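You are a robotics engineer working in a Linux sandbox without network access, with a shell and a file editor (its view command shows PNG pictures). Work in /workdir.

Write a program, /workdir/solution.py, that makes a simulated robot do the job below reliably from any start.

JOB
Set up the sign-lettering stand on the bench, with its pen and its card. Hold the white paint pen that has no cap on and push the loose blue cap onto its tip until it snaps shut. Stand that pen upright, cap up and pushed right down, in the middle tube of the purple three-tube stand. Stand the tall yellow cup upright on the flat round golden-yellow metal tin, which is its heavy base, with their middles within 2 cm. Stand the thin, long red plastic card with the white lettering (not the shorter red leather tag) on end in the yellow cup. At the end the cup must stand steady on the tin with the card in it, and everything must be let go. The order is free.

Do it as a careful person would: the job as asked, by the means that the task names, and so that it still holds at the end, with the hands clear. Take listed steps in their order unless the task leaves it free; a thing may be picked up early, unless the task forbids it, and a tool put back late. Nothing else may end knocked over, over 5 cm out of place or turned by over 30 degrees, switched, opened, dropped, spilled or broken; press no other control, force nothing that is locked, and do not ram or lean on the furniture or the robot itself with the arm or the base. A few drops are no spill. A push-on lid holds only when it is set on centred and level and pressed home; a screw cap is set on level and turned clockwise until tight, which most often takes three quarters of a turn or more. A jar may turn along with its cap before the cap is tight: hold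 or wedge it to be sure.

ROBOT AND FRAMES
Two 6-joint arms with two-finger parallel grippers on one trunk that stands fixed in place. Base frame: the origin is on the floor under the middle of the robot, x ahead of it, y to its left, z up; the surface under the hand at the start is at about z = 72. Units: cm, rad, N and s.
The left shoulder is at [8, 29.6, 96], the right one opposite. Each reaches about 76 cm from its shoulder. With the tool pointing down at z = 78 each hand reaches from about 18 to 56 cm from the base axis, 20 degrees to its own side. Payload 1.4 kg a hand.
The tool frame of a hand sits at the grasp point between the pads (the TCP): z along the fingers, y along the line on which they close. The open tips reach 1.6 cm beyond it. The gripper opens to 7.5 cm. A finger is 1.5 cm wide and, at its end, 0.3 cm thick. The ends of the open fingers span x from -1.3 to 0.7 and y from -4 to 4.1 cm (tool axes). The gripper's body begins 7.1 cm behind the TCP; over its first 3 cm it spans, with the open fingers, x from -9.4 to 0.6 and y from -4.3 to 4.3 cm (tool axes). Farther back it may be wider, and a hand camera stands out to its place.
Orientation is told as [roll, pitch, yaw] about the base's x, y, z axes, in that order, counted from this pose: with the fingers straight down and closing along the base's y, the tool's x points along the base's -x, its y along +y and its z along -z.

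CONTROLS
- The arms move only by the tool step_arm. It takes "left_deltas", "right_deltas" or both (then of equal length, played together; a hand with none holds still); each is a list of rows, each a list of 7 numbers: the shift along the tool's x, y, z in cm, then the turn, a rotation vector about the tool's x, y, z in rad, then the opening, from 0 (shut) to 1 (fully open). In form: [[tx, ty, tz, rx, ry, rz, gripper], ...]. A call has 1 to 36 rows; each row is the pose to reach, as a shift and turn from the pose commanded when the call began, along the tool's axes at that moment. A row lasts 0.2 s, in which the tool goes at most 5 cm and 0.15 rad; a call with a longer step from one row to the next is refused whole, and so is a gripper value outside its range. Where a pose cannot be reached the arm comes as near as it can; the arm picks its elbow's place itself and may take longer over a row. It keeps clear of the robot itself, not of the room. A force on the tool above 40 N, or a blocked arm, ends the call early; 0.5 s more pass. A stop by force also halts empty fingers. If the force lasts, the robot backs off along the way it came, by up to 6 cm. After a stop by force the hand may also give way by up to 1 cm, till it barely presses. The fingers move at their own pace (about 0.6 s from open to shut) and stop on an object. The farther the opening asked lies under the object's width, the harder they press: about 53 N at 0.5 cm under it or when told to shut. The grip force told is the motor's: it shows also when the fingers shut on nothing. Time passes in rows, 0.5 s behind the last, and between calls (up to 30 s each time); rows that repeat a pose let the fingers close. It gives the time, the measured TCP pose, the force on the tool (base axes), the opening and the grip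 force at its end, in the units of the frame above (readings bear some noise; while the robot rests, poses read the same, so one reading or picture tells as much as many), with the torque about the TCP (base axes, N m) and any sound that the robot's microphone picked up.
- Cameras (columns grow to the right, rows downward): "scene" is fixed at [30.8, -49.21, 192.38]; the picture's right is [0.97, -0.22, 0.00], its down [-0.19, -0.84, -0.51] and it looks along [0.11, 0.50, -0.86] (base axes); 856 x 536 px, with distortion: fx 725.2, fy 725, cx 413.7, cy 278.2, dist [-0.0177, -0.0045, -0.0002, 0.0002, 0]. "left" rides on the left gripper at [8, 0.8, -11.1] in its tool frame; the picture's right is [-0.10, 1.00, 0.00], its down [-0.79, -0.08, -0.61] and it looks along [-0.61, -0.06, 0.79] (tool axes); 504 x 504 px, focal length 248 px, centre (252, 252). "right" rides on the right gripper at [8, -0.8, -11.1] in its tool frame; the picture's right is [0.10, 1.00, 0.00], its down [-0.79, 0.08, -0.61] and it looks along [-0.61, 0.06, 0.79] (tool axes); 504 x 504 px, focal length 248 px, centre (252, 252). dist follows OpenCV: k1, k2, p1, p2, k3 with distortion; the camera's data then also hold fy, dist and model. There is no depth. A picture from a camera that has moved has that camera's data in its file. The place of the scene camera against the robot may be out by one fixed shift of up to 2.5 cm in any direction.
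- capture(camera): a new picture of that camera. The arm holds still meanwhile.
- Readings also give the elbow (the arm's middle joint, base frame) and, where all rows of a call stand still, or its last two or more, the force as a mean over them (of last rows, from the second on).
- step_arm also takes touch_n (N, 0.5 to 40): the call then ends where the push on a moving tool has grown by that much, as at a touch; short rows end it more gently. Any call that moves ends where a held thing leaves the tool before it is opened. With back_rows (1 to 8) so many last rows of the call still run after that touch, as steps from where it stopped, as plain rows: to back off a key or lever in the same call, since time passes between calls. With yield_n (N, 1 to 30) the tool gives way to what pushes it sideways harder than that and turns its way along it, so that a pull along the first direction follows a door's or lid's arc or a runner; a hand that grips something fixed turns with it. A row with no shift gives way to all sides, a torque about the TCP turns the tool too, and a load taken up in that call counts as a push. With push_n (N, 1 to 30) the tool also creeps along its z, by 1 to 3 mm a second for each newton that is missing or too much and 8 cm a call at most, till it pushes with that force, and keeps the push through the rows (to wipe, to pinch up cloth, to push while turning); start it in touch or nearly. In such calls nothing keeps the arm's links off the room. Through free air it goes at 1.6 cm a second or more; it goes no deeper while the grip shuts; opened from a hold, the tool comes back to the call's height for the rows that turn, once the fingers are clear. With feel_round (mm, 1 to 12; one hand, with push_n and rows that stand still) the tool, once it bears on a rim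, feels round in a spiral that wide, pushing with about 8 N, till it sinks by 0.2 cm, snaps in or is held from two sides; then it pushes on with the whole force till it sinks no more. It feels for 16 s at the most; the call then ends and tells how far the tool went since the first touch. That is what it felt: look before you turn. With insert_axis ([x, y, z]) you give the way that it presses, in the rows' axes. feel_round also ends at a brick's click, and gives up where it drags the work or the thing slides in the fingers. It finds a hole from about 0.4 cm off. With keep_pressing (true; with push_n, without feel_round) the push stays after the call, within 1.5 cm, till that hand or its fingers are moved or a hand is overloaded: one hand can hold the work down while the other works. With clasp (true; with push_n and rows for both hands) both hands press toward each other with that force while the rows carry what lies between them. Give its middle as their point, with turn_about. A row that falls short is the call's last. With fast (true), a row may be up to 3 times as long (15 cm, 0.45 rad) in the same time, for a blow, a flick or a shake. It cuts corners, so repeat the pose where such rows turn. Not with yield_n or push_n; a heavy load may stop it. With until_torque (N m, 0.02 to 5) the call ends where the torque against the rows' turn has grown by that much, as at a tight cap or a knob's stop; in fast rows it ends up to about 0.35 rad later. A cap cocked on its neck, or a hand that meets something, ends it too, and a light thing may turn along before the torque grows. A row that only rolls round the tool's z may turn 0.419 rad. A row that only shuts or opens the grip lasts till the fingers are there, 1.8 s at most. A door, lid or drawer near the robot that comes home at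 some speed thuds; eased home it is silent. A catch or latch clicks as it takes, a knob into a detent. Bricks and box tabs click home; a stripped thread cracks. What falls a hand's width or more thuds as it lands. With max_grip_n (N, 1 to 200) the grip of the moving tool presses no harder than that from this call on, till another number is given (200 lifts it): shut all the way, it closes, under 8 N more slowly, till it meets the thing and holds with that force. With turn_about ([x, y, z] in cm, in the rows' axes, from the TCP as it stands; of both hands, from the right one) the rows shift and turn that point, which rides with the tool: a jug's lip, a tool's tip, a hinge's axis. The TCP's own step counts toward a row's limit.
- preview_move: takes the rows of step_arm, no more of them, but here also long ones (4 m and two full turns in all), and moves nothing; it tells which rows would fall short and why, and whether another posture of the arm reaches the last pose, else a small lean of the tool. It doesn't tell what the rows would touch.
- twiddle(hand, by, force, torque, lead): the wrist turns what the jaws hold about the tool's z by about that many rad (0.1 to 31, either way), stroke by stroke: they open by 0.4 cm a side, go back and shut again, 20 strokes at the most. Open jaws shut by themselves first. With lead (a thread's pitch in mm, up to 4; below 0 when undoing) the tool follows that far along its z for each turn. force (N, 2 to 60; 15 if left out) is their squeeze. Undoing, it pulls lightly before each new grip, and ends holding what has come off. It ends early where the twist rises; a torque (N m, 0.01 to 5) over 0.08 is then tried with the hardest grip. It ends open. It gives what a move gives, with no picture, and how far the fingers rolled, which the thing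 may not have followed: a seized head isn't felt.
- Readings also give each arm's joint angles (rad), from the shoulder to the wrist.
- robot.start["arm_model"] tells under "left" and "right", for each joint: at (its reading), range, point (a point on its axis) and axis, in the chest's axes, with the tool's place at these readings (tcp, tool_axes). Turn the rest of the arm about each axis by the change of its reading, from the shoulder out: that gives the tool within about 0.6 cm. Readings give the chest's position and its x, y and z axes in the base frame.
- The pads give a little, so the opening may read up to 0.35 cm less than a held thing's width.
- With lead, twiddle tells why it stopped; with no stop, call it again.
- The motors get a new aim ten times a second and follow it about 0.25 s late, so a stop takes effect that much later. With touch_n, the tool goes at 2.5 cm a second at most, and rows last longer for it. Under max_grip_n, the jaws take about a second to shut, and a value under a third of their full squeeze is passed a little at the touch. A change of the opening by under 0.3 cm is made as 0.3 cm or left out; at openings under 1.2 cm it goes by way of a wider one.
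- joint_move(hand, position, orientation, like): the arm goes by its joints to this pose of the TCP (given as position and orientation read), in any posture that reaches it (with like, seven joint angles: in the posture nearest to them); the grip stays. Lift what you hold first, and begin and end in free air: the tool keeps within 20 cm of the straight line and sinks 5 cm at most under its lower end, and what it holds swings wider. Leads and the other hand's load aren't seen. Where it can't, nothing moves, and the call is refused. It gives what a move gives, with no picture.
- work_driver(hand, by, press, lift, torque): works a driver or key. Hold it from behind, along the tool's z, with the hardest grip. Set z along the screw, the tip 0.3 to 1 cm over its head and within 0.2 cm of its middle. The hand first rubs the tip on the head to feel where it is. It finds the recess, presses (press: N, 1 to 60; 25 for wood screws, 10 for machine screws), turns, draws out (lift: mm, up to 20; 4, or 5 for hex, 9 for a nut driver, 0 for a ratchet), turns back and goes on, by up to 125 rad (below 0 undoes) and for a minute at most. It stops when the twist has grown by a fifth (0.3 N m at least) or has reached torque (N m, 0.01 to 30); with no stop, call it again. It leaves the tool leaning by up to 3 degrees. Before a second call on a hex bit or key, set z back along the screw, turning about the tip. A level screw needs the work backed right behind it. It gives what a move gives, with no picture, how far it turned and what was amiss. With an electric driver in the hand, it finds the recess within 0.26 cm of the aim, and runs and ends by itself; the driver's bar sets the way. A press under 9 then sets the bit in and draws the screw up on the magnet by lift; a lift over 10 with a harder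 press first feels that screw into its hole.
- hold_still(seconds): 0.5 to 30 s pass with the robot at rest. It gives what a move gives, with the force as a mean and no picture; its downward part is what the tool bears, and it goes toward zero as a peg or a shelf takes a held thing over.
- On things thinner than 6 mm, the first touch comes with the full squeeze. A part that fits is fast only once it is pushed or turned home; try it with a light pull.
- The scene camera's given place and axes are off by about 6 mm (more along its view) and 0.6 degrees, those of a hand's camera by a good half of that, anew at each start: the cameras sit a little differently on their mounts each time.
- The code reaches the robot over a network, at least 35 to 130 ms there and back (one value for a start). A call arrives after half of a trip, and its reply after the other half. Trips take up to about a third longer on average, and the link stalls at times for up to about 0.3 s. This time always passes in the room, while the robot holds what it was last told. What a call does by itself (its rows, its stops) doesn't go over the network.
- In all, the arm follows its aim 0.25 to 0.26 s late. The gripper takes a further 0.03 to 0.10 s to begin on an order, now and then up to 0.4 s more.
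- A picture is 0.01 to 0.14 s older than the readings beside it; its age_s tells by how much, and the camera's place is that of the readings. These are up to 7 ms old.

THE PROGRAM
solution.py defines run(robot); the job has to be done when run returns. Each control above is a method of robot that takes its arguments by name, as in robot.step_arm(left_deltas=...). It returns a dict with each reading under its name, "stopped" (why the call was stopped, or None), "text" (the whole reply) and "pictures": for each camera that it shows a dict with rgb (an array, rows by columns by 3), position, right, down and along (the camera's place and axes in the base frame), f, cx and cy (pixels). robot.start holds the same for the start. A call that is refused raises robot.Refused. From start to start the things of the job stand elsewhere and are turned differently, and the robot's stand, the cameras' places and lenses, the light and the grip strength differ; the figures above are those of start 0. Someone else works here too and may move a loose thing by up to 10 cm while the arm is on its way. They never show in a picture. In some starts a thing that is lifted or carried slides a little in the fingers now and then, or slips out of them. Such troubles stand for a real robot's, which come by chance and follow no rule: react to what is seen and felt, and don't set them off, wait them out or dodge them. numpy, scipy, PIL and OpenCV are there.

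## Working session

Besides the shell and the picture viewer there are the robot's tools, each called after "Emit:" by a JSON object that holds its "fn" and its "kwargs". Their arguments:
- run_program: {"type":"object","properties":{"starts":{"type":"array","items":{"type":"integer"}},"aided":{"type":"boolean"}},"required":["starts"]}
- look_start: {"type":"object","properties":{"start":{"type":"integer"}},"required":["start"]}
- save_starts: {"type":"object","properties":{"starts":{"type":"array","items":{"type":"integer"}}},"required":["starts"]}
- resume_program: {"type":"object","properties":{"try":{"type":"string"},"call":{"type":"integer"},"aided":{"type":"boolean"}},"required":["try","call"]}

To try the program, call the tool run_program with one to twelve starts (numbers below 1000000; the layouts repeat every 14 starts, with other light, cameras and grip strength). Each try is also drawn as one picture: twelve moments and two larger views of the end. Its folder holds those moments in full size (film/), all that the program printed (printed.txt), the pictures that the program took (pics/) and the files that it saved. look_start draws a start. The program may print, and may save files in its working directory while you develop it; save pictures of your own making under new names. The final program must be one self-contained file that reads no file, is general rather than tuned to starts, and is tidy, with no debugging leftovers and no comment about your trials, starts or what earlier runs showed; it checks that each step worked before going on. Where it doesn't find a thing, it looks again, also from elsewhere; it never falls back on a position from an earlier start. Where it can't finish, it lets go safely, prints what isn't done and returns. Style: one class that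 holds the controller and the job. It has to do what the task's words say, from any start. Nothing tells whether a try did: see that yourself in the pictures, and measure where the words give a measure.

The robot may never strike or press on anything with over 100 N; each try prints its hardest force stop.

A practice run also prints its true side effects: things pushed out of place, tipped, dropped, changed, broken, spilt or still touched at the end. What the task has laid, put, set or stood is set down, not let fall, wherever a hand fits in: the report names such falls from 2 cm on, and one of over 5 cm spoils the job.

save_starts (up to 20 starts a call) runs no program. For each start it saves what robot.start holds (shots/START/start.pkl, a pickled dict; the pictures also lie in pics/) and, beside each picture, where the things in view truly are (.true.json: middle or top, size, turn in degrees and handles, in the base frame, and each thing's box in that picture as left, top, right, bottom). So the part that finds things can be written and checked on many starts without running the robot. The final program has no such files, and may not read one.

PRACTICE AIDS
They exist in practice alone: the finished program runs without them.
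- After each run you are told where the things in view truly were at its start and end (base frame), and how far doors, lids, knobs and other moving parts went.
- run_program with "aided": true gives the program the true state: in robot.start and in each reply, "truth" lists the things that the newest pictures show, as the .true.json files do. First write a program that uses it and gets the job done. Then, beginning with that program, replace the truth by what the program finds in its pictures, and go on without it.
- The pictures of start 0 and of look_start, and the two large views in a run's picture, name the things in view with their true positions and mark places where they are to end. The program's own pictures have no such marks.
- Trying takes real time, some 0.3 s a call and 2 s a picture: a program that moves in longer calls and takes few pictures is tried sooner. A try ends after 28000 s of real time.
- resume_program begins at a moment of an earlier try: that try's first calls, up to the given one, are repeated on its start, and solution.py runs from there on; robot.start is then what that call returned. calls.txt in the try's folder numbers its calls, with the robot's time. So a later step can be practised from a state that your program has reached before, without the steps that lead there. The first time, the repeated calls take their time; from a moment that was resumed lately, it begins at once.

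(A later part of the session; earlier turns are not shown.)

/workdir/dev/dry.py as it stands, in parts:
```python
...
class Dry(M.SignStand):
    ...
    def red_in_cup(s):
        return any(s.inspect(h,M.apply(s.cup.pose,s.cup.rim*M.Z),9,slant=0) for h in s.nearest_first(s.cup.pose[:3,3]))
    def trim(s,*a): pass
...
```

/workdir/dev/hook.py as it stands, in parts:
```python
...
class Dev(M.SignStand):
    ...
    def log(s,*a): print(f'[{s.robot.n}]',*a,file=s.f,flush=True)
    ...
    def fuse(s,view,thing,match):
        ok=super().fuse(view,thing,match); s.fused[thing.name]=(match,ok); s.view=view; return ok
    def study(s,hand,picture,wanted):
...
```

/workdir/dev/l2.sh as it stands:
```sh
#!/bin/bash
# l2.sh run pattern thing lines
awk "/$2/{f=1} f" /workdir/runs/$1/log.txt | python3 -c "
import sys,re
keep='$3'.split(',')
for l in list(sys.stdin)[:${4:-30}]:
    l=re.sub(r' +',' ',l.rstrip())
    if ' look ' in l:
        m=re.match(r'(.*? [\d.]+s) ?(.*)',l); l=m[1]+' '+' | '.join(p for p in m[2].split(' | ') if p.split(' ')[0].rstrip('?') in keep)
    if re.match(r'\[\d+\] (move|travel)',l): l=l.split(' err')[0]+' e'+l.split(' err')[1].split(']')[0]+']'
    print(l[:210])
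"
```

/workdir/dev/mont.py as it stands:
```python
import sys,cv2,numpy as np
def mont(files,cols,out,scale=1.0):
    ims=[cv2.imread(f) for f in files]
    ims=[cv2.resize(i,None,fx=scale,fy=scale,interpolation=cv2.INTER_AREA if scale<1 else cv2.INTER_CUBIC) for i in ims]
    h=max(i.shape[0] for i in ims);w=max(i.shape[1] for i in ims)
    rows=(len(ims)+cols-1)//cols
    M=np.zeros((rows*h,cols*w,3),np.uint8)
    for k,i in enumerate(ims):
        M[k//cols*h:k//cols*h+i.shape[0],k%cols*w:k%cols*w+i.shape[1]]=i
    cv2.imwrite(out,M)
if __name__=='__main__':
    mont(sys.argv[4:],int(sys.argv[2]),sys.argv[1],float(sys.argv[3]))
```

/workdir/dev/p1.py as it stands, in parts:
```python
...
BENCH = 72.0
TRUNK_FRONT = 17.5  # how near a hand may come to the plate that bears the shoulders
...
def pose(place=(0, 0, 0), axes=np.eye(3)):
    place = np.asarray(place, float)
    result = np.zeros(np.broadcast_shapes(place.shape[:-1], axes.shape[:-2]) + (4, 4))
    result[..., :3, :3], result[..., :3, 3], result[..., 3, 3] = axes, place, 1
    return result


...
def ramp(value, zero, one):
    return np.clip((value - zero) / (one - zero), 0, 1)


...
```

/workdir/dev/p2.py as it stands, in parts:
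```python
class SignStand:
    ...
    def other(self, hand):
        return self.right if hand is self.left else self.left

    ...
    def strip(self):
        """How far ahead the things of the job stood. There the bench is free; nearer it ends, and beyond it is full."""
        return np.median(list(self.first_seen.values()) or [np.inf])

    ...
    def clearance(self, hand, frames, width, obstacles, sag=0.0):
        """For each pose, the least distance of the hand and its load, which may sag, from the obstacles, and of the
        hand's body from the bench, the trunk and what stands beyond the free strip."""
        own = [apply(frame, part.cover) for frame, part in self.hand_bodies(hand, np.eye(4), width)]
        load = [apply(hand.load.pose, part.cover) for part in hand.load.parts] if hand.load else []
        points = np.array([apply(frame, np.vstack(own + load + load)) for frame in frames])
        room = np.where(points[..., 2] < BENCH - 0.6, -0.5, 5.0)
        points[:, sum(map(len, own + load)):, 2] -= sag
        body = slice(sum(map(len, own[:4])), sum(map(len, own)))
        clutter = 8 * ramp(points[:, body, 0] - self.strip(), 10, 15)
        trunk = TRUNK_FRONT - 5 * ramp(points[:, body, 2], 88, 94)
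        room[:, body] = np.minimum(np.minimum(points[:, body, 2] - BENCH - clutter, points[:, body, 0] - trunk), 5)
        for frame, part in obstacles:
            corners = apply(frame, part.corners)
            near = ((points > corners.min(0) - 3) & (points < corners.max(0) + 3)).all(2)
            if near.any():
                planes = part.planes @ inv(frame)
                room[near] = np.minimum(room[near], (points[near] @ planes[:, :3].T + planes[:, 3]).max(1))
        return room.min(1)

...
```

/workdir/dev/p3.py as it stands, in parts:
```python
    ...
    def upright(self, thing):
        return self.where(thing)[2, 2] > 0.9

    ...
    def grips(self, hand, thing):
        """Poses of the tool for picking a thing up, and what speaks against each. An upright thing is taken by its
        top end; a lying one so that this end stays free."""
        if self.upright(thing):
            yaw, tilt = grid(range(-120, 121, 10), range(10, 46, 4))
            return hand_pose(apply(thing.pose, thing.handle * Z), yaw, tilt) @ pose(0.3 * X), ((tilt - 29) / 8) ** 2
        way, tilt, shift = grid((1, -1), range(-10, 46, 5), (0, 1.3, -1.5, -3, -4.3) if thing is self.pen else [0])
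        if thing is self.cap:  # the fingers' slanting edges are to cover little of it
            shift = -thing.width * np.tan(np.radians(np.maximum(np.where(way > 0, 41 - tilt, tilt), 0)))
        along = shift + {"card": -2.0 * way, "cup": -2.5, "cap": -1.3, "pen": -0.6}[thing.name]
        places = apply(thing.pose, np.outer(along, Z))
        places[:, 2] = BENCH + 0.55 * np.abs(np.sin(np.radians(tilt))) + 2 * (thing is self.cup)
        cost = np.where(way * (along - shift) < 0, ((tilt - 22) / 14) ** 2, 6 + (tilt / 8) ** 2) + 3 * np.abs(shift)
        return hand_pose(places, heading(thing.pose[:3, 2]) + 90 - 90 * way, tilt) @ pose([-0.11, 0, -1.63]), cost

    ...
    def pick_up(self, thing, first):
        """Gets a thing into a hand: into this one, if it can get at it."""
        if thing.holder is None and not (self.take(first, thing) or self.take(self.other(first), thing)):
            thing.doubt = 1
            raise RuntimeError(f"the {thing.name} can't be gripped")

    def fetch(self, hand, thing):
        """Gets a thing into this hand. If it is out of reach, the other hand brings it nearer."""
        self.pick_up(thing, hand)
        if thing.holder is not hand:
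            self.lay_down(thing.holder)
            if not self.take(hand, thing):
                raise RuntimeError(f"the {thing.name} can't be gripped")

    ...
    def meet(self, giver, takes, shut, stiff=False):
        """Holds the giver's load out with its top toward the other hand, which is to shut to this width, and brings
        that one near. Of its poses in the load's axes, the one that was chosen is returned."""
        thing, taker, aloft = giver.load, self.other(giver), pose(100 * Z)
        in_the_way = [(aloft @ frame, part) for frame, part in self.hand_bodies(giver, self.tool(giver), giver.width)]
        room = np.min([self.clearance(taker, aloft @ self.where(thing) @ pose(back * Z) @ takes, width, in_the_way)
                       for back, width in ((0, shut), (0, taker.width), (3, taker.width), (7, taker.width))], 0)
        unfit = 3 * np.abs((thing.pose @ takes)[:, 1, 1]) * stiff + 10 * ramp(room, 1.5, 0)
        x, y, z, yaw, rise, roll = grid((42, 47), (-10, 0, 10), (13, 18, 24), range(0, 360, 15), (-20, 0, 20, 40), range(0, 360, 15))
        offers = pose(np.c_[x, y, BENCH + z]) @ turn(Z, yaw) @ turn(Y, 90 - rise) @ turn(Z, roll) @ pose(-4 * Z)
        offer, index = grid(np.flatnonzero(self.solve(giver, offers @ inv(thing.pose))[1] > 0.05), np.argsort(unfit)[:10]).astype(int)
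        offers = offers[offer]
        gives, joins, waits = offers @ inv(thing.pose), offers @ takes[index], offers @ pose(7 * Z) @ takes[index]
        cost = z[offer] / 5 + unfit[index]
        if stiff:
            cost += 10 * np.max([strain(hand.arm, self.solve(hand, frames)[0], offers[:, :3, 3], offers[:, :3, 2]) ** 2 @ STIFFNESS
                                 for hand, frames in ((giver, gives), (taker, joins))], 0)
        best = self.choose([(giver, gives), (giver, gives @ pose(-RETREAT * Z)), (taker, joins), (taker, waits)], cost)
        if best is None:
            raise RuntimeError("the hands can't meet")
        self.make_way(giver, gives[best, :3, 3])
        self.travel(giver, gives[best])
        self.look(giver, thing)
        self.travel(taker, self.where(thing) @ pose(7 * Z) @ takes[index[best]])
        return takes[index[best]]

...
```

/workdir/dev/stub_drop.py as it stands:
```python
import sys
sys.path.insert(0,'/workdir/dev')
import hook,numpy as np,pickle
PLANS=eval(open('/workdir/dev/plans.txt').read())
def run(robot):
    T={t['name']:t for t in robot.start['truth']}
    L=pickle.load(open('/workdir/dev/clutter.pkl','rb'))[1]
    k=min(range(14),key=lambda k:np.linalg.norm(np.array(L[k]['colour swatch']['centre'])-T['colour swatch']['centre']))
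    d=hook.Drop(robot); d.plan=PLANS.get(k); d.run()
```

```bash
cd /workdir; export OMP_NUM_THREADS=1 OPENBLAS_NUM_THREADS=1; python3 - <<'E'
def sub(f,a,b):
    s=open(f).read(); assert s.count(a)==1,(f,a,s.count(a)); open(f,'w').write(s.replace(a,b))
sub('dev/p3.py','''                                 for hand, frames in ((giver, gives), (taker, joins))], 0)
''','''                                 for hand, frames in ((giver, gives), (taker, joins))], 0)
        else:
            cost += np.maximum(self.strip() - 6 - x[offer], 0) / 2
''')
E
(time python3 dev/dry.py 'range(14)' stand,tin,cup,card,pen,cap 'range(2)') > /tmp/d1.txt 2>&1; grep -c " ok " /tmp/d1.txt; grep "UNDONE\|FAIL\|ROW\|{\|unreach\|real" /tmp/d1.txt | cut -c1-260
```

```text
168
8/801 tin [-4.6 -2.9] -4 ok t288 cpu3 p1 l1 ['hook90 unreachable']  
10/1001 tin [-7.6 -1.8] -24 ok t279 cpu3 p1 l1 ['hook90 unreachable']  
5/500 cup [ 4.8 -3.4] 17 ok t279 cpu3 p1 l1 [] {('printed vase', 'stand_cup:/take:left,cup'): 0.9, ('printed vase', 'stand_cup:/put:cup'): 0.6} 
7/701 cup [3.6 2.7] -11 ok t268 cpu3 p1 l1 [] {('printed vase', 'stand_cup:/take:left,cup'): 0.9, ('printed vase', 'stand_cup:/put:cup'): 0.7} 
8/800 cup [ 4.8 -5.4] 6 ok t277 cpu3 p1 l1 [] {('printed vase', 'stand_cup:/take:left,cup'): 0.8, ('printed vase', 'stand_cup:/put:cup'): 0.6} 
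1/101 card [6.3 6.2] 11 ok t279 cpu3 p1 l1 [] {('printed vase', 'stand_card:/take:left,card'): -0.7, ('printed vase', 'stand_card:/hand_over:card/meet:left'): 0.8} 
7/700 card [8.8 3.3] 10 ok t269 cpu3 p1 l1 [] {('printed vase', 'stand_card:/take:left,card'): -0.7, ('printed vase', 'stand_card:/hand_over:card/meet:left'): 0.7} 
0/1 cap [1.9 4.5] 27 ok t256 cpu3 p1 l0 ['hook90 unreachable']  
real	4m17.696s
```

```bash
cd /workdir; export OMP_NUM_THREADS=1 OPENBLAS_NUM_THREADS=1; sed -i 's/clutter = 8 \* ramp(points\[:, body, 0\] - self.strip(), 10, 15)/clutter = 10 * ramp(points[:, body, 0] - self.strip(), 8, 13)/' dev/p2.py; python3 dev/dry.py '(1,7,5,8)' card,cup 'range(2)' | cut -c1-200;  (time python3 dev/dry.py 'range(14)' cup,card,pen,cap,capped 'range(2)' drop) > /tmp/d2.txt 2>&1; grep -c " ok " /tmp/d2.txt; grep "UNDONE\|FAIL\|ROW\|{\|real" /tmp/d2.txt | cut -c1-260
```

```text
1/100 card [-5.6  1.4] -27 ok t275 cpu3 p1 l1 []  
1/101 card [6.3 6.2] 11 ok t205 cpu2 p0 l1 ["FAIL stand_card:: the card can't be gripped"]  
7/700 card [8.8 3.3] 10 ok t270 cpu3 p1 l1 [] {('printed vase', 'stand_card:/take:left,card'): -0.2, ('printed vase', 'stand_card:/hand_over:card/meet:left'): 0.9} 
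7/701 card [-5.3 -2.5] 16 ok t267 cpu3 p1 l1 []  
5/500 card [2.9 4.8] -1 ok t278 cpu3 p1 l1 []  
5/501 card [3.3 3. ] 20 ok t278 cpu3 p1 l1 []  
8/800 card [3.7 6.9] 3 ok t279 cpu3 p1 l1 []  
8/801 card [-0.5  8.8] -19 ok t283 cpu3 p1 l1 []  
1/100 cup [-5.6  1.4] -27 ok t268 cpu3 p1 l1 []  
1/101 cup [-5.9  7. ] -8 ok t269 cpu3 p1 l1 []  
7/700 cup [2.2 5.1] -19 ok t268 cpu3 p1 l1 []  
7/701 cup [3.6 2.7] -11 ok t268 cpu3 p1 l1 [] {('printed vase', 'stand_cup:/take:left,cup'): 0.9, ('printed vase', 'stand_cup:/put:cup'): 0.7} 
5/500 cup [ 4.8 -3.4] 17 ok t279 cpu3 p1 l1 [] {('printed vase', 'stand_cup:/take:left,cup'): 0.9, ('printed vase', 'stand_cup:/put:cup'): 0.6} 
5/501 cup [-6.4  1.4] 4 ok t279 cpu3 p1 l1 []  
8/800 cup [ 4.8 -5.4] 6 ok t277 cpu3 p1 l1 [] {('printed vase', 'stand_cup:/take:left,cup'): 0.8, ('printed vase', 'stand_cup:/put:cup'): 0.6} 
8/801 cup [-4.6 -2.9] -4 ok t277 cpu3 p1 l1 []  
137
7/701 cup [0.6 4.6] -159 ok t348 cpu4 p1 l2 ['lay_down:left', 'hand_over:cup'] {('printed vase', 'stand_cup:/take:left,cup'): -0.2} 
12/1200 cup [ 5.5 -5.9] -114 ok t354 cpu5 p1 l2 ['lay_down:left', 'hand_over:cup'] {('printed vase', 'stand_cup:/take:left,cup'): 0.4, ('printed vase', 'stand_cup:/lay_down:left'): 0.9} 
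1/101 card [6.3 6.2] 65 ok t280 cpu3 p1 l1 [] {('printed vase', 'stand_card:/take:left,card'): -0.2, ('printed vase', 'stand_card:/hand_over:card/meet:left'): 0.8} 
7/700 card [-3.9 -2.3] -150 ok t201 cpu2 p0 l1 ["FAIL stand_card:: the card can't be gripped"]  
6/601 pen [ 8.  -0.4] 105 UNDONE t498 cpu4 p0 l15 ['lay_down:left', "FAIL cap_pen:: the pen can't be gripped"]  
7/701 pen [3.6 2.7] -67 UNDONE t481 cpu5 p0 l15 ['lay_down:left', "FAIL cap_pen:: the pen can't be gripped"]  
6/601 cap [ 8.  -0.4] 105 UNDONE t96 cpu0 p0 l0 ["FAIL cap_pen:: the cap can't be gripped"]  
7/700 pen [-4.9  3.6] 139 ok t327 cpu5 p1 l4 ['lay_down:left', 'FAIL stand_pen:/lay_down:left: there is no place for the pen', 'hand_over:pen', 'FAIL stand_pen:/put:pen/lay_down:right: there is no place for the pen']  
12/1201 pen [-0.9  7.3] 179 ok t267 cpu3 p1 l1 ["FAIL stand_pen:/put:pen: the pen can't be brought to the stand in this grip", 'hand_over:pen']  
real	3m41.151s
```

```bash
cd /workdir; export OMP_NUM_THREADS=1 OPENBLAS_NUM_THREADS=1; python3 - <<'E'
def sub(f,a,b):
    s=open(f).read(); assert s.count(a)==1,(f,a,s.count(a)); open(f,'w').write(s.replace(a,b))
sub('dev/p2.py','''        clutter = 10 * ramp(points[:, body, 0] - self.strip(), 8, 13)
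        trunk = TRUNK_FRONT - 5 * ramp(points[:, body, 2], 88, 94)
        room[:, body] = np.minimum(np.minimum(points[:, body, 2] - BENCH - clutter, points[:, body, 0] - trunk), 5)
''','''        ahead, height = points[:, body, 0], points[:, body, 2] - BENCH
        over_clutter = height - 10 * ramp(ahead - self.strip(), 8, 13)
        over_clutter = np.maximum(over_clutter, 0.8 + 0.045 * over_clutter)  # only a guess, so it bars no pose
        room[:, body] = np.min([room[:, body], height, over_clutter, ahead - TRUNK_FRONT + 5 * ramp(height, 16, 22)], 0)
''')
sub('dev/dry.py','''        return any(s.inspect''','''        return norm(s.card.pose[:2,3]-s.cup.pose[:2,3])<2 and any(s.inspect''')
E
python3 dev/dry.py '(1,7)' card 'range(2)' | cut -c1-200; python3 dev/dry.py '(6,7,12)' card,pen,cap,capped 'range(2)' drop | cut -c1-200
```

```text
1/100 card [-5.6  1.4] -27 ok t275 cpu3 p1 l1 []  
1/101 card [6.3 6.2] 11 ok t279 cpu3 p1 l1 [] {('printed vase', 'stand_card:/take:left,card'): -0.7, ('printed vase', 'stand_card:/hand_over:card/meet:left'): 0.8} 
7/700 card [8.8 3.3] 10 ok t270 cpu3 p1 l1 [] {('printed vase', 'stand_card:/take:left,card'): -0.2, ('printed vase', 'stand_card:/hand_over:card/meet:left'): 0.9} 
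7/701 card [-5.3 -2.5] 16 ok t267 cpu3 p1 l1 []  
6/600 card [-5.5 -3. ] -91 ok t279 cpu3 p1 l1 []  
6/601 card [-0.2 -7.5] 144 ok t281 cpu3 p1 l1 []  
7/700 card [-3.9 -2.3] -150 UNDONE t255 cpu3 p0 l1 ["FAIL stand_card:: the card can't be gripped"]  
7/701 card [-9.7 -1.7] 162 ok t268 cpu3 p1 l1 []  
12/1200 card [-0.9  5. ] -26 ok t277 cpu3 p1 l1 []  
12/1201 card [-0.9  7.3] 179 ok t280 cpu3 p1 l1 []  
6/600 pen [-8.7 -1.7] 137 ok t302 cpu4 p1 l1 ['hook90 unreachable']  
6/601 pen [ 8.  -0.4] 105 UNDONE t498 cpu4 p0 l15 ['lay_down:left', "FAIL cap_pen:: the pen can't be gripped"]  
7/700 pen [-2.1 -9.3] -16 ok t266 cpu3 p1 l1 []  
7/701 pen [3.6 2.7] -67 UNDONE t481 cpu5 p0 l15 ['lay_down:left', "FAIL cap_pen:: the pen can't be gripped"]  
12/1200 pen [ 5.5 -5.9] -114 ok t285 cpu3 p1 l1 []  
12/1201 pen [ 4.8 -2.7] -32 ok t281 cpu3 p1 l1 []  
6/600 cap [-8.7 -1.7] 137 ok t289 cpu4 p1 l0 ['hand_over:cap']  
6/601 cap [ 8.  -0.4] 105 UNDONE t96 cpu0 p0 l0 ["FAIL cap_pen:: the cap can't be gripped"]  
7/700 cap [-2.1 -9.3] -16 ok t265 cpu3 p1 l0 ['hand_over:cap']  
7/701 cap [ 5.8 -6.6] 179 ok t263 cpu3 p1 l0 ['hand_over:cap']  
12/1200 cap [ 5.5 -5.9] -114 ok t276 cpu3 p1 l0 ['hand_over:cap']  
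12/1201 cap [ 4.8 -2.7] -32 ok t271 cpu3 p1 l0 ['hand_over:cap']  
6/600 pen [-6.8 -6.6] -55 ok t218 cpu2 p1 l0 ['hand_over:pen']  
6/601 pen [-8.3  3.8] 102 ok t222 cpu2 p1 l0 ['hand_over:pen']  
7/700 pen [-4.9  3.6] 139 ok t327 cpu4 p1 l4 ['lay_down:left', 'FAIL stand_pen:/lay_down:left: there is no place for the pen', 'hand_over:pen', 'FAIL stand_pen:/put:pen/lay_down:right: there is no pla
7/701 pen [-5.9  5.4] 48 ok t224 cpu2 p1 l0 ['hand_over:pen']  
12/1200 pen [-1.6  8.5] 32 ok t226 cpu2 p1 l0 ['hand_over:pen']  
12/1201 pen [-0.9  7.3] 179 ok t267 cpu3 p1 l1 ["FAIL stand_pen:/put:pen: the pen can't be brought to the stand in this grip", 'hand_over:pen']  
```

```bash
cd /workdir; python3 - <<'E'
s=open('dev/hook.py').read()
s=s.replace("ok=super().fuse(view,thing,match); s.fused","z=thing.pose[:3,2].copy(); ok=super().fuse(view,thing,match)\n        if z@thing.pose[:3,2]<-0.5: s.log('FLIP',thing.name)\n        s.fused")
open('dev/hook.py','w').write(s)
E
echo "{1:('cap',1,0.5,0.9),9:('cap',2,0.7,0),8:('card',2,0.5,0),5:('cup',1,0.6,0.9),0:('card',1,0.6,0),4:('cap',3,0.5,0)}" > dev/plans.txt; cp dev/stub_drop.py solution.py
```

```text
(no output)
```

Emit:
{"fn": "run_program", "kwargs": {"starts": [43,51,50,47,42,46], "aided": true}}

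```text
start 43: the program ran to its end; ended at 402 s after 218 calls; force stops 0; side effects: none; picture: runs/019_start43/film.png
truly, at the start (base frame, cm): paint pen middle [50.1, -9.9, 72.8], turned 91.0 degrees; paint pen stand middle well top [54.0, 10.0, 72.8], turned 0.0 degrees; pen cup middle [50.1, 33.3, 76.5], turned -119.0 degrees; wax tin middle [46.6, -2.0, 73.0], turned -165.0 degrees; colour swatch middle [51.8, 23.4, 72.2], turned -94.0 degrees; pen tub top [50.1, 33.3, 72.4], turned -119.0 degrees; wheeled stand middle [10.5, 299.0, 33.7], turned 0.0 degrees; paint pen stand middle [54.0, 10.0, 74.4], turned 0.0 degrees; printed vase middle [65.1, 27.1, 76.5], turned 20.0 degrees; game turret middle [54.0, 50.0, 74.8], turned -95.0 degrees; badge back middle [61.2, -40.0, 72.3], turned -88.0 degrees; badge front middle [61.2, -48.5, 72.3], turned -88.0 degrees; printed vase middle [65.2, 38.0, 76.5], turned 0.0 degrees; game turret middle [48.0, 56.0, 74.8], turned -88.0 degrees; paint pot cap middle [67.5, 12.5, 77.2], turned -92.0 degrees; ball bearing middle [60.5, -28.5, 72.3], turned -92.0 degrees
truly, at the end (base frame, cm): paint pen middle [50.1, -9.9, 72.8], turned 91.0 degrees; paint pen stand middle well top [54.0, 10.0, 72.8], turned 0.0 degrees; pen cup middle [50.1, 33.3, 76.5], turned -119.0 degrees; wax tin middle [46.6, -2.0, 73.0], turned -165.0 degrees; colour swatch middle [51.8, 23.4, 72.2], turned -94.0 degrees; pen tub top [50.1, 33.3, 72.4], turned -119.0 degrees; wheeled stand middle [10.5, 299.0, 33.7], turned 0.0 degrees; paint pen stand middle [54.0, 10.0, 74.4], turned 0.0 degrees; ball bearing middle [60.5, -28.5, 72.3], turned -92.0 degrees; idler wheel middle [61.2, -20.0, 72.9], turned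 -88.0 degrees; printed vase middle [65.1, 27.1, 76.5], turned 20.0 degrees; game turret middle [54.0, 50.0, 74.8], turned -95.0 degrees; badge back middle [61.2, -40.0, 72.3], turned -88.0 degrees; ball bearing middle [64.5, -30.0, 72.3], turned -88.0 degrees; printed vase middle [65.2, 38.0, 76.5], turned 0.0 degrees; game turret middle [48.0, 56.0, 74.8], turned -88.0 degrees
truly, parts that move: bench scale tare button slides from 0 (shut) to 3 (open) mm: -0 at the start, -0 to -0 on the way, -0 at the end; insert press power switch turns from 0 (shut) to 24 (open) degrees: -0 at the start, -0 to -0 on the way, -0 at the end; bench scale power switch turns from 0 (shut) to 24 (open) degrees: -0 at the start, -0 to -0 on the way, -0 at the end
cap_pen: the cap has slipped out of the right hand
cap_pen: the cap is not to be found
cap_pen: the cap is not to be found
cap_pen: the cap is not to be found
cap_pen: the cap is not to be found
cap_pen: the cap is not to be found
Not done: the cap is not on the pen; the pen does not stand in the middle tube; the cup does not stand on the tin; the card is not in the cup

start 51: the program ran to its end; ended at 138 s after 83 calls; force stops 0; side effects: none; picture: runs/019_start51/film.png
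truly, at the start (base frame, cm): paint pen middle [50.1, -9.9, 72.8], turned 91.0 degrees; paint pen stand middle well top [54.0, 10.0, 72.8], turned 0.0 degrees; pen cup middle [50.2, 34.4, 76.5], turned 178.0 degrees; wax tin middle [50.4, -1.4, 73.0], turned -95.0 degrees; colour swatch middle [41.6, 33.0, 72.2], turned 156.0 degrees; pen tub top [50.2, 34.4, 72.4], turned 178.0 degrees; paint pen cap middle [48.0, -28.0, 74.0], turned 0.0 degrees; paint pen stand middle [54.0, 10.0, 74.4], turned 0.0 degrees; badge back middle [61.2, -40.0, 72.3], turned -88.0 degrees; badge front middle [61.2, -48.5, 72.3], turned -88.0 degrees; ball bearing middle [60.5, -28.5, 72.3], turned -92.0 degrees; printed vase middle [65.1, 27.1, 76.5], turned 20.0 degrees
truly, at the end (base frame, cm): paint pen middle [50.1, -9.9, 72.8], turned 91.0 degrees; paint pen stand middle well top [54.0, 10.0, 72.8], turned 0.0 degrees; pen cup middle [50.2, 34.4, 76.5], turned 178.0 degrees; wax tin middle [50.4, -1.4, 73.0], turned -95.0 degrees; colour swatch middle [41.6, 33.0, 72.2], turned 156.0 degrees; pen tub top [50.2, 34.4, 72.4], turned 178.0 degrees; paint pen stand middle [54.0, 10.0, 74.4], turned 0.0 degrees; paint pen cap middle [45.3, -0.3, 72.9], turned 154.0 degrees; ball bearing middle [60.5, -28.5, 72.3], turned -92.0 degrees; idler wheel middle [61.2, -20.0, 72.9], turned -88.0 degrees; printed vase middle [65.1, 27.1, 76.5], turned 20.0 degrees; game turret middle [54.0, 50.0, 74.8], turned -95.0 degrees; printed vase middle [65.2, 38.0, 76.5], turned 0.0 degrees; game turret middle [48.0, 56.0, 74.8], turned -88.0 degrees; badge back middle [61.2, -40.0, 72.3], turned -88.0 degrees; ball bearing middle [64.5, -30.0, 72.3], turned -88.0 degrees
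truly, parts that move: bench scale tare button slides from 0 (shut) to 3 (open) mm: -0 at the start, -0 to -0 on the way, -0 at the end; insert press power switch turns from 0 (shut) to 24 (open) degrees: -0 at the start, -0 to -0 on the way, -0 at the end
cap_pen: the cap has slipped out of the left hand
cap_pen: the cap can't be gripped
cap_pen: the cap can't be gripped
cap_pen: the cap can't be gripped
cap_pen: the cap can't be gripped
cap_pen: the cap can't be gripped
Not done: the cap is not on the pen; the pen does not stand in the middle tube; the cup does not stand on the tin; the card is not in the cup

start 50: the program ran to its end; ended at 401 s after 251 calls; force stops 0; side effects: none; picture: runs/019_start50/film.png
truly, at the start (base frame, cm): paint pen middle [50.1, -9.9, 72.8], turned 91.0 degrees; paint pen stand middle well top [54.0, 10.0, 72.8], turned 0.0 degrees; pen cup middle [53.3, 34.9, 76.5], turned -71.0 degrees; wax tin middle [50.1, -0.8, 73.0], turned 130.0 degrees; colour swatch middle [40.8, 9.9, 72.2], turned 166.0 degrees; pen tub top [53.3, 34.9, 72.4], turned -71.0 degrees; wheeled stand middle [10.5, 299.0, 33.7], turned 0.0 degrees; paint pen cap middle [48.0, -28.0, 74.0], turned 0.0 degrees; badge front middle [61.2, -48.5, 72.3], turned -88.0 degrees; badge back middle [61.2, -40.0, 72.3], turned -88.0 degrees; leather key tag middle [63.0, -58.0, 72.2], turned -88.0 degrees; paint pen stand middle [54.0, 10.0, 74.4], turned 0.0 degrees; ball bearing middle [60.5, -28.5, 72.3], turned -92.0 degrees; badge front middle [68.0, -47.0, 72.3], turned -95.0 degrees; leather key tag middle [68.0, -57.5, 72.2], turned -95.0 degrees; badge back middle [68.0, -39.0, 72.3], turned -95.0 degrees
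truly, at the end (base frame, cm): paint pen middle [54.3, 9.8, 78.9], turned 96.0 degrees; paint pen stand middle well top [54.0, 10.0, 72.8], turned 0.0 degrees; pen cup middle [49.9, -0.8, 78.5], turned -114.0 degrees; wax tin middle [50.1, -0.8, 73.0], turned 130.0 degrees; colour swatch middle [49.7, -0.8, 78.1], turned 72.0 degrees; pen tub top [49.9, -0.8, 74.4], turned -114.0 degrees; wheeled stand middle [10.5, 299.0, 33.7], turned 0.0 degrees; paint pen cap middle [54.3, 9.8, 84.3], turned 64.0 degrees; paint pen stand middle [54.0, 10.0, 74.4], turned 0.0 degrees; ball bearing middle [60.5, -28.5, 72.3], turned -92.0 degrees; idler wheel middle [61.2, -20.0, 72.9], turned -88.0 degrees; printed vase middle [65.1, 27.1, 76.5], turned 20.0 degrees; game turret middle [54.0, 50.0, 74.8], turned -95.0 degrees; badge back middle [61.2, -40.0, 72.3], turned -88.0 degrees; ball bearing middle [64.5, -30.0, 72.3], turned -88.0 degrees; printed vase middle [65.2, 38.0, 76.5], turned 0.0 degrees
truly, parts that move: bench scale tare button slides from 0 (shut) to 3 (open) mm: -0 at the start, -0 to -0 on the way, -0 at the end; bench scale power switch turns from 0 (shut) to 24 (open) degrees: -0 at the start, -0 to -0 on the way, -0 at the end; insert press power switch turns from 0 (shut) to 24 (open) degrees: -0 at the start, -0 to -0 on the way, -0 at the end
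stand_card: the card has slipped out of the right hand
The sign-lettering stand is set up.

start 47: the program ran to its end; ended at 549 s after 318 calls; force stops 0; side effects: pen tub tipped; pen tub was dropped, not set down; picture: runs/019_start47/film.png
truly, at the start (base frame, cm): paint pen middle [50.1, -9.9, 72.8], turned 91.0 degrees; paint pen stand middle well top [54.0, 10.0, 72.8], turned 0.0 degrees; pen cup middle [53.1, 32.0, 76.5], turned -138.0 degrees; wax tin middle [49.8, -1.3, 73.0], turned 98.0 degrees; colour swatch middle [37.4, 13.6, 72.2], turned -18.0 degrees; wheeled stand middle [10.5, 299.0, 33.7], turned 0.0 degrees; paint pen cap middle [48.0, -28.0, 74.0], turned 0.0 degrees; paint pen stand middle [54.0, 10.0, 74.4], turned 0.0 degrees; badge front middle [61.2, -48.5, 72.3], turned -88.0 degrees; badge back middle [61.2, -40.0, 72.3], turned -88.0 degrees; printed vase middle [65.1, 27.1, 76.5], turned 20.0 degrees; leather key tag middle [63.0, -58.0, 72.2], turned -88.0 degrees; game turret middle [54.0, 50.0, 74.8], turned -95.0 degrees; printed vase middle [65.2, 38.0, 76.5], turned 0.0 degrees; ball bearing middle [60.5, -28.5, 72.3], turned -92.0 degrees; badge front middle [68.0, -47.0, 72.3], turned -95.0 degrees
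truly, at the end (base frame, cm): paint pen middle [54.3, 9.8, 78.9], turned 77.0 degrees; paint pen stand middle well top [54.0, 10.0, 72.8], turned 0.0 degrees; pen cup middle [34.4, 5.8, 3.2], turned 67.0 degrees; wax tin middle [49.8, -1.3, 73.0], turned 98.0 degrees; colour swatch middle [37.4, 13.6, 72.2], turned -18.0 degrees; pen tub top [30.6, 7.4, 3.2], turned 67.0 degrees; wheeled stand middle [10.5, 299.0, 33.7], turned 0.0 degrees; paint pen cap middle [54.3, 9.8, 84.3], turned 33.0 degrees; paint pen stand middle [54.0, 10.0, 74.4], turned 0.0 degrees; ball bearing middle [60.5, -28.5, 72.3], turned -92.0 degrees; idler wheel middle [61.2, -20.0, 72.9], turned -88.0 degrees; printed vase middle [65.1, 27.1, 76.5], turned 20.0 degrees; game turret middle [54.0, 50.0, 74.8], turned -95.0 degrees; badge back middle [61.2, -40.0, 72.3], turned -88.0 degrees; ball bearing middle [64.5, -30.0, 72.3], turned -88.0 degrees; printed vase middle [65.2, 38.0, 76.5], turned 0.0 degrees
truly, parts that move: insert press power switch turns from 0 (shut) to 24 (open) degrees: -0 at the start, -0 to -0 on the way, -0 at the end; bench scale tare button slides from 0 (shut) to 3 (open) mm: -0 at the start, -0 to -0 on the way, -0 at the end; bench scale power switch turns from 0 (shut) to 24 (open) degrees: -0 at the start, -0 to -0 on the way, -0 at the end
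stand_cup: the cup has slipped out of the left hand
stand_cup: the cup is not to be found
stand_cup: the cup is not to be found
stand_cup: the cup is not to be found
stand_cup: the cup is not to be found
stand_cup: the cup is not to be found
Not done: the cup does not stand on the tin; the card is not in the cup

start 42: the program ran to its end; ended at 374 s after 222 calls; force stops 0; side effects: none; picture: runs/019_start42/film.png
truly, at the start (base frame, cm): paint pen middle [50.1, -4.9, 72.8], turned 91.0 degrees; paint pen stand middle well top [54.0, 15.0, 72.8], turned 0.0 degrees; pen cup middle [52.8, 40.6, 76.5], turned -63.0 degrees; wax tin middle [48.9, 4.0, 73.0], turned 24.0 degrees; colour swatch middle [48.7, 32.1, 72.2], turned -156.0 degrees; pen tub top [52.8, 40.6, 72.4], turned -63.0 degrees; wheeled stand middle [10.5, 304.0, 33.7], turned 0.0 degrees; paint pen cap middle [48.0, -23.0, 74.0], turned 0.0 degrees; badge front middle [61.2, -43.5, 72.3], turned -88.0 degrees; badge back middle [61.2, -35.0, 72.3], turned -88.0 degrees; leather key tag middle [63.0, -53.0, 72.2], turned -88.0 degrees; paint pen stand middle [54.0, 15.0, 74.4], turned 0.0 degrees; badge front middle [68.0, -42.0, 72.3], turned -95.0 degrees; ball bearing middle [60.5, -23.5, 72.3], turned -92.0 degrees; leather key tag middle [68.0, -52.5, 72.2], turned -95.0 degrees; badge back middle [68.0, -34.0, 72.3], turned -95.0 degrees
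truly, at the end (base frame, cm): paint pen middle [54.3, 14.9, 78.9], turned 113.0 degrees; paint pen stand middle well top [54.0, 15.0, 72.8], turned 0.0 degrees; pen cup middle [48.9, 4.1, 78.5], turned -100.0 degrees; wax tin middle [48.9, 4.0, 73.0], turned 24.0 degrees; colour swatch middle [48.8, 4.1, 78.1], turned -55.0 degrees; pen tub top [48.9, 4.1, 74.4], turned -100.0 degrees; wheeled stand middle [10.5, 304.0, 33.7], turned 0.0 degrees; paint pen cap middle [54.3, 14.9, 84.3], turned -24.0 degrees; paint pen stand middle [54.0, 15.0, 74.4], turned 0.0 degrees; ball bearing middle [60.5, -23.5, 72.3], turned -92.0 degrees; badge back middle [61.2, -35.0, 72.3], turned -88.0 degrees; idler wheel middle [61.2, -15.0, 72.9], turned -88.0 degrees; printed vase middle [65.1, 32.1, 76.5], turned 20.0 degrees; ball bearing middle [64.5, -25.0, 72.3], turned -88.0 degrees; paint pot cap middle [67.5, 17.5, 77.2], turned -92.0 degrees; badge front middle [61.2, -43.5, 72.3], turned -88.0 degrees
truly, parts that move: bench scale tare button slides from 0 (shut) to 3 (open) mm: -0 at the start, -0 to -0 on the way, -0 at the end; insert press power switch turns from 0 (shut) to 24 (open) degrees: -0 at the start, -0 to -0 on the way, -0 at the end
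stand_card: the card has slipped out of the left hand
The sign-lettering stand is set up.

start 46: the program ran to its end; ended at 299 s after 182 calls; force stops 0; side effects: none; picture: runs/019_start46/film.png
truly, at the start (base frame, cm): paint pen middle [45.1, -14.9, 72.8], turned 91.0 degrees; paint pen stand middle well top [49.0, 5.0, 72.8], turned 0.0 degrees; pen cup middle [44.7, 31.1, 76.5], turned 170.0 degrees; wax tin middle [39.8, -5.8, 73.0], turned 32.0 degrees; colour swatch middle [50.9, 15.9, 72.2], turned -42.0 degrees; pen tub top [44.7, 31.1, 72.4], turned 170.0 degrees; wheeled stand middle [5.5, 294.0, 33.7], turned 0.0 degrees; paint pen cap middle [43.0, -33.0, 74.0], turned 0.0 degrees; paint pen stand middle [49.0, 5.0, 74.4], turned 0.0 degrees; printed vase middle [60.1, 22.1, 76.5], turned 20.0 degrees; badge front middle [56.2, -53.5, 72.3], turned -88.0 degrees; badge back middle [56.2, -45.0, 72.3], turned -88.0 degrees; printed vase middle [60.2, 33.0, 76.5], turned 0.0 degrees; paint pot cap middle [62.5, 7.5, 77.2], turned -92.0 degrees; game turret middle [49.0, 45.0, 74.8], turned -95.0 degrees; paint pot middle [62.5, 7.5, 74.7], turned -92.0 degrees
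truly, at the end (base frame, cm): paint pen middle [49.3, 4.9, 78.9], turned 95.0 degrees; paint pen stand middle well top [49.0, 5.0, 72.8], turned 0.0 degrees; pen cup middle [39.7, -6.2, 78.5], turned 118.0 degrees; wax tin middle [39.8, -5.8, 73.0], turned 32.0 degrees; colour swatch middle [40.3, -5.6, 78.1], turned -26.0 degrees; pen tub top [39.7, -6.2, 74.4], turned 118.0 degrees; wheeled stand middle [5.5, 294.0, 33.7], turned 0.0 degrees; paint pen cap middle [49.3, 4.9, 84.3], turned 2.0 degrees; game turret middle [49.0, 45.0, 74.8], turned -95.0 degrees; idler wheel middle [56.2, -25.0, 72.9], turned -88.0 degrees; ball bearing middle [55.5, -33.5, 72.3], turned -92.0 degrees; printed vase middle [60.1, 22.1, 76.5], turned 20.0 degrees; game turret middle [43.0, 51.0, 74.8], turned -88.0 degrees; printed vase middle [60.2, 33.0, 76.5], turned 0.0 degrees; paint pen stand middle [49.0, 5.0, 74.4], turned 0.0 degrees; brass insert middle [55.5, -10.5, 72.6], turned -92.0 degrees
truly, parts that move: bench scale tare button slides from 0 (shut) to 3 (open) mm: -0 at the start, -0 to -0 on the way, -0 at the end; bench scale power switch turns from 0 (shut) to 24 (open) degrees: -0 at the start, -0 to -0 on the way, -0 at the end
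The sign-lettering stand is set up.
```

```bash
cd /workdir; cp bak/sol_018.py solution.py; dev/l2.sh 019_start43 DROPPED cap 14 | cut -c1-120; dev/l2.sh 019_start51 DROPPED cap,tin 16 | cut -c1-150; grep -B2 DROPPED runs/019_start43/log.txt | cut -c1-100; grep -c FLIP runs/019*/log.txt; ls runs/019_start51/ov | tr '\n' ' '; ls runs/019_start43/film | tr '\n' ' '
```

```text
[28] DROPPED cap
[29] reply None ['right hand out of reach, approached as far as the arm can: row 1 (row 1: joint 4 at its end (1 is at t
[29] FAIL travel right [43.2 6. 77.7] the cap has slipped out of the right hand
[29] FAIL lay_down right the cap has slipped out of the right hand
[29] FAIL fetch left cap the cap has slipped out of the right hand
[29] FAIL cap_pen the cap has slipped out of the right hand
[31] travel right [ 38.1 -14.1 88.4] e [ 0.05 0.12 -0.26]
[32] look r ['cap'] False 0.1s cap? q0.03 s1.0 m-1
[33] travel right [ 42.1 -17.1 87.5] e [-0.25 0.06 -0.35]
[34] look r ['cap'] False 0.1s cap? q0.01 s1.0 m-1
[35] travel right [ 32.5 -18. 87.5] e [ 0.07 0.01 -0.31]
[36] look r ['cap'] False 0.1s cap? q0.04 s1.0 m-1
[37] travel right [ 33. -26. 96.] e [-0.14 0.26 -0.32]
[38] travel left [42.1 1.1 87.5] e [-0.06 -0.06 0.03]
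[46] DROPPED cap
[47] FAIL travel left [41. 13.5 78. ] the cap has slipped out of the left hand
[47] FAIL take right pen the cap has slipped out of the left hand
[47] FAIL fetch right pen the cap has slipped out of the left hand
[47] FAIL cap_pen the cap has slipped out of the left hand
[49] travel left [37.3 12.5 88.4] e [-0.14 0.03 -0.15]
[50] look l ['cap'] True 0.3s tin q1.00 s1.0 m1[ 0.13 -0.56 0.03] | cap q1.00 s1.0 m1[-0.08 -0.51 -0.03]
[50] find cap
[50] lay_down right
[50] take right cap False
[50] lay_down left
[51] grip left 3.7199999999999998 w 3.69 f 0.0
[52] travel left [39.6 11.7 80.6] e [0.06 0.04 0.01]
[53] look l ['cap'] True 0.1s tin q0.95 s0.4 m1[ 0.12 -0.54 0.02] | cap q1.00 s1.0 m1[-0.07 -0.5 -0.03]
[54] move left [40. 11.4 77.7] e [-0.12 -0.02 -0. ]
[55] look l ['cap'] True 0.1s tin? q1.00 s0.2 m-1 | cap q1.00 s1.0 m0[-0.07 -0.5 -0.03]
[25] take right cap True
[26] travel left [33. 32. 96.] err [ 0.07 -0.04  0.  ] [-0.1 -0.3  0.2] F[0.5, -1.0, -1.1]
[28] DROPPED cap
runs/019_start42/log.txt:0
runs/019_start43/log.txt:0
runs/019_start46/log.txt:0
runs/019_start47/log.txt:0
runs/019_start50/log.txt:0
runs/019_start51/log.txt:0
-01.jpg -02.jpg 002.jpg 004.jpg 006.jpg 009.jpg 012.jpg 015.jpg 019.jpg 023.jpg 027.jpg 032.jpg 036.jpg 038.jpg 040.jpg 044.jpg 050.jpg 053.jpg 055.jpg 057.jpg 061.jpg 064.jpg 069.jpg 075.jpg 078.jpg 081.jpg 00_0s.png 01_25s.png 02_46s.png 03_74s.png 04_97s.png 05_117s.png 06_148s.png 07_177s.png 08_226s.png 09_287s.png 10_338s.png 11_402s.png 
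```

```bash
cd /workdir; dev/l2.sh 019_start51 DROPPED cap 44 | tail -28 | cut -c1-150; python3 dev/mont.py view/a.png 3 0.42 runs/019_start51/ov/06{1,4,9}.jpg runs/019_start43/ov/0{32,34,36}.jpg
```

```text
[56] move left [40.5 11.1 74.4] e [-0.08 -0.07 0.08]
[57] look l ['cap'] True 0.1s cap q1.00 s1.0 m2[-0.07 -0.5 -0.03]
[58] move left [40.6 11. 73.5] e [-0.07 0.07 0.37]
[59] grip left 0 200 w 1.62 f 56.6
[60] move left [40.7 11. 75.4] e [-0.14 0.08 -0.19]
[61] look l ['cap'] True 0.1s cap q1.00 s0.8 m0[-0.12 -0.5 -0. ]
[61] take left cap True
[63] travel left [42.1 -1. 76.3] e [-0.04 -0.08 0.03]
[64] look l ['cap'] True 0.1s cap q1.00 s0.8 m0[ 0.12 -0.68 -0.14]
[65] move left [42.1 -0.9 73.6] e [ 0.25 -0.21 0.56]
[67] grip left 3.22 w 3.21 f 0.1
[68] move left [40.3 1.4 80.5] e [ 0.06 -0.01 -0.15]
[68] release left
[69] look l ['cap'] True 0.1s cap q1.00 s1.0 m0[ 0.1 -0.6 -0.03]
[69] lay_down left
[69] lay_down right
[69] take right cap False
[69] FAIL fetch right cap the cap can't be gripped
[69] FAIL cap_pen the cap can't be gripped
[70] lay_down right
[70] take right cap False
[70] lay_down left
[70] take left cap False
[70] FAIL fetch right cap the cap can't be gripped
[70] FAIL cap_pen the cap can't be gripped
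[71] lay_down left
[71] lay_down right
[73] travel left [33. 26. 96.] e [0.06 0.1 0.14]
```

View /workdir/view/a.png

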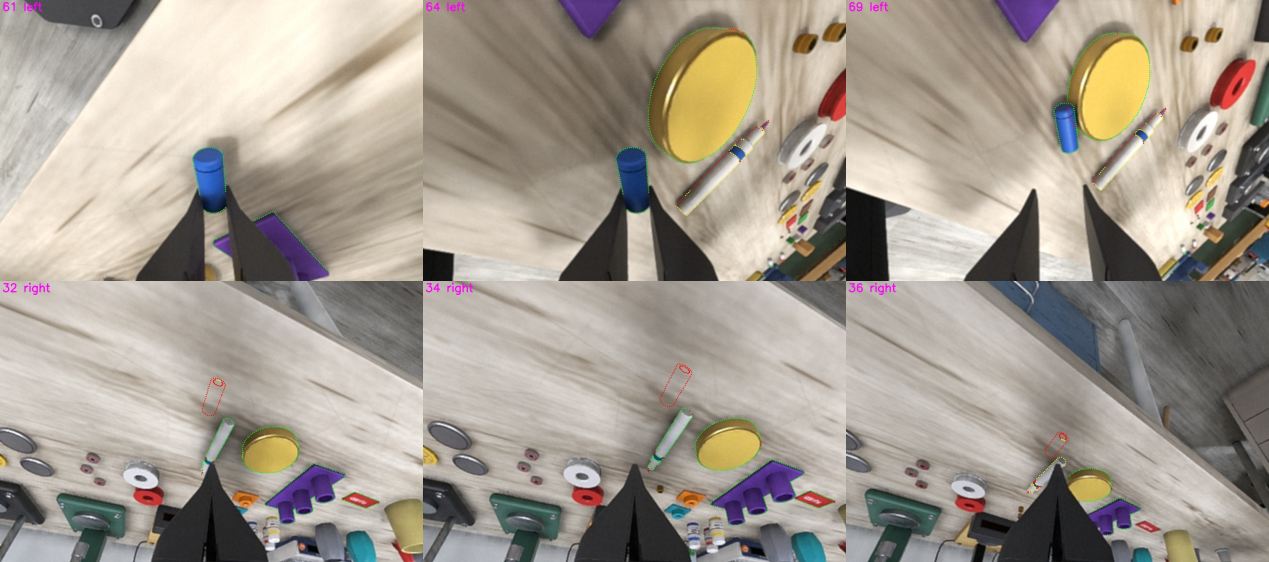

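```bash
cd /workdir; export OMP_NUM_THREADS=1 OPENBLAS_NUM_THREADS=1; python3 - <<'E'
def sub(f,a,b):
    s=open(f).read(); assert s.count(a)==1,(f,a,s.count(a)); open(f,'w').write(s.replace(a,b))
sub('dev/p3.py','''            if self.upright(thing):
                self.pick_up(thing, hand)
            else:
                self.fetch(self.other(hand), thing)
''','''            self.pick_up(thing, hand if self.upright(thing) else self.other(hand))
''')
E
(time python3 dev/dry.py 'range(14)' cup,card,cap,capped 'range(2)' drop) > /tmp/d2.txt 2>&1; grep -c " ok " /tmp/d2.txt; grep "UNDONE\|FAIL\|ROW\|real" /tmp/d2.txt | cut -c1-230
```

```text
109
7/700 card [-3.9 -2.3] -150 UNDONE t255 cpu3 p0 l1 ["FAIL stand_card:: the card can't be gripped"]  
6/601 cap [ 8.  -0.4] 105 UNDONE t96 cpu0 p0 l0 ["FAIL cap_pen:: the cap can't be gripped"]  
7/700 pen [-4.9  3.6] 139 UNDONE t621 cpu13 p0 l15 ['hand_over:pen', 'FAIL stand_pen:/put:pen/lay_down:right: there is no place for the pen', "FAIL stand_pen:/put:pen: the pen can't be brought to the stand in this grip"]  
12/1201 pen [-0.9  7.3] 179 ok t267 cpu3 p1 l1 ["FAIL stand_pen:/put:pen: the pen can't be brought to the stand in this grip", 'hand_over:pen']  
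real	3m0.225s
```

```bash
cd /workdir; export OMP_NUM_THREADS=1 OPENBLAS_NUM_THREADS=1; python3 - <<'E'
def sub(f,a,b):
    s=open(f).read(); assert s.count(a)==1,(f,a,s.count(a)); open(f,'w').write(s.replace(a,b))
sub('dev/p3.py','''            self.pick_up(thing, hand if self.upright(thing) else self.other(hand))
''','''            if thing is self.cap or thing is self.cup:  # in the wrong hand, these can still be stood up for the other
                self.pick_up(thing, hand if self.upright(thing) else self.other(hand))
            elif self.upright(thing):
                self.pick_up(thing, hand)
            else:
                self.fetch(self.other(hand), thing)
''')
E
echo "{1:('cap',1,0.5,0.0),9:('cap',2,0.7,0),2:('cap',1,0.9,0.5),3:('cap',2,0.3,0.5),4:('cap',2,0.5,0)}" > dev/plans.txt; cp dev/stub_drop.py solution.py
```

```text
(no output)
```

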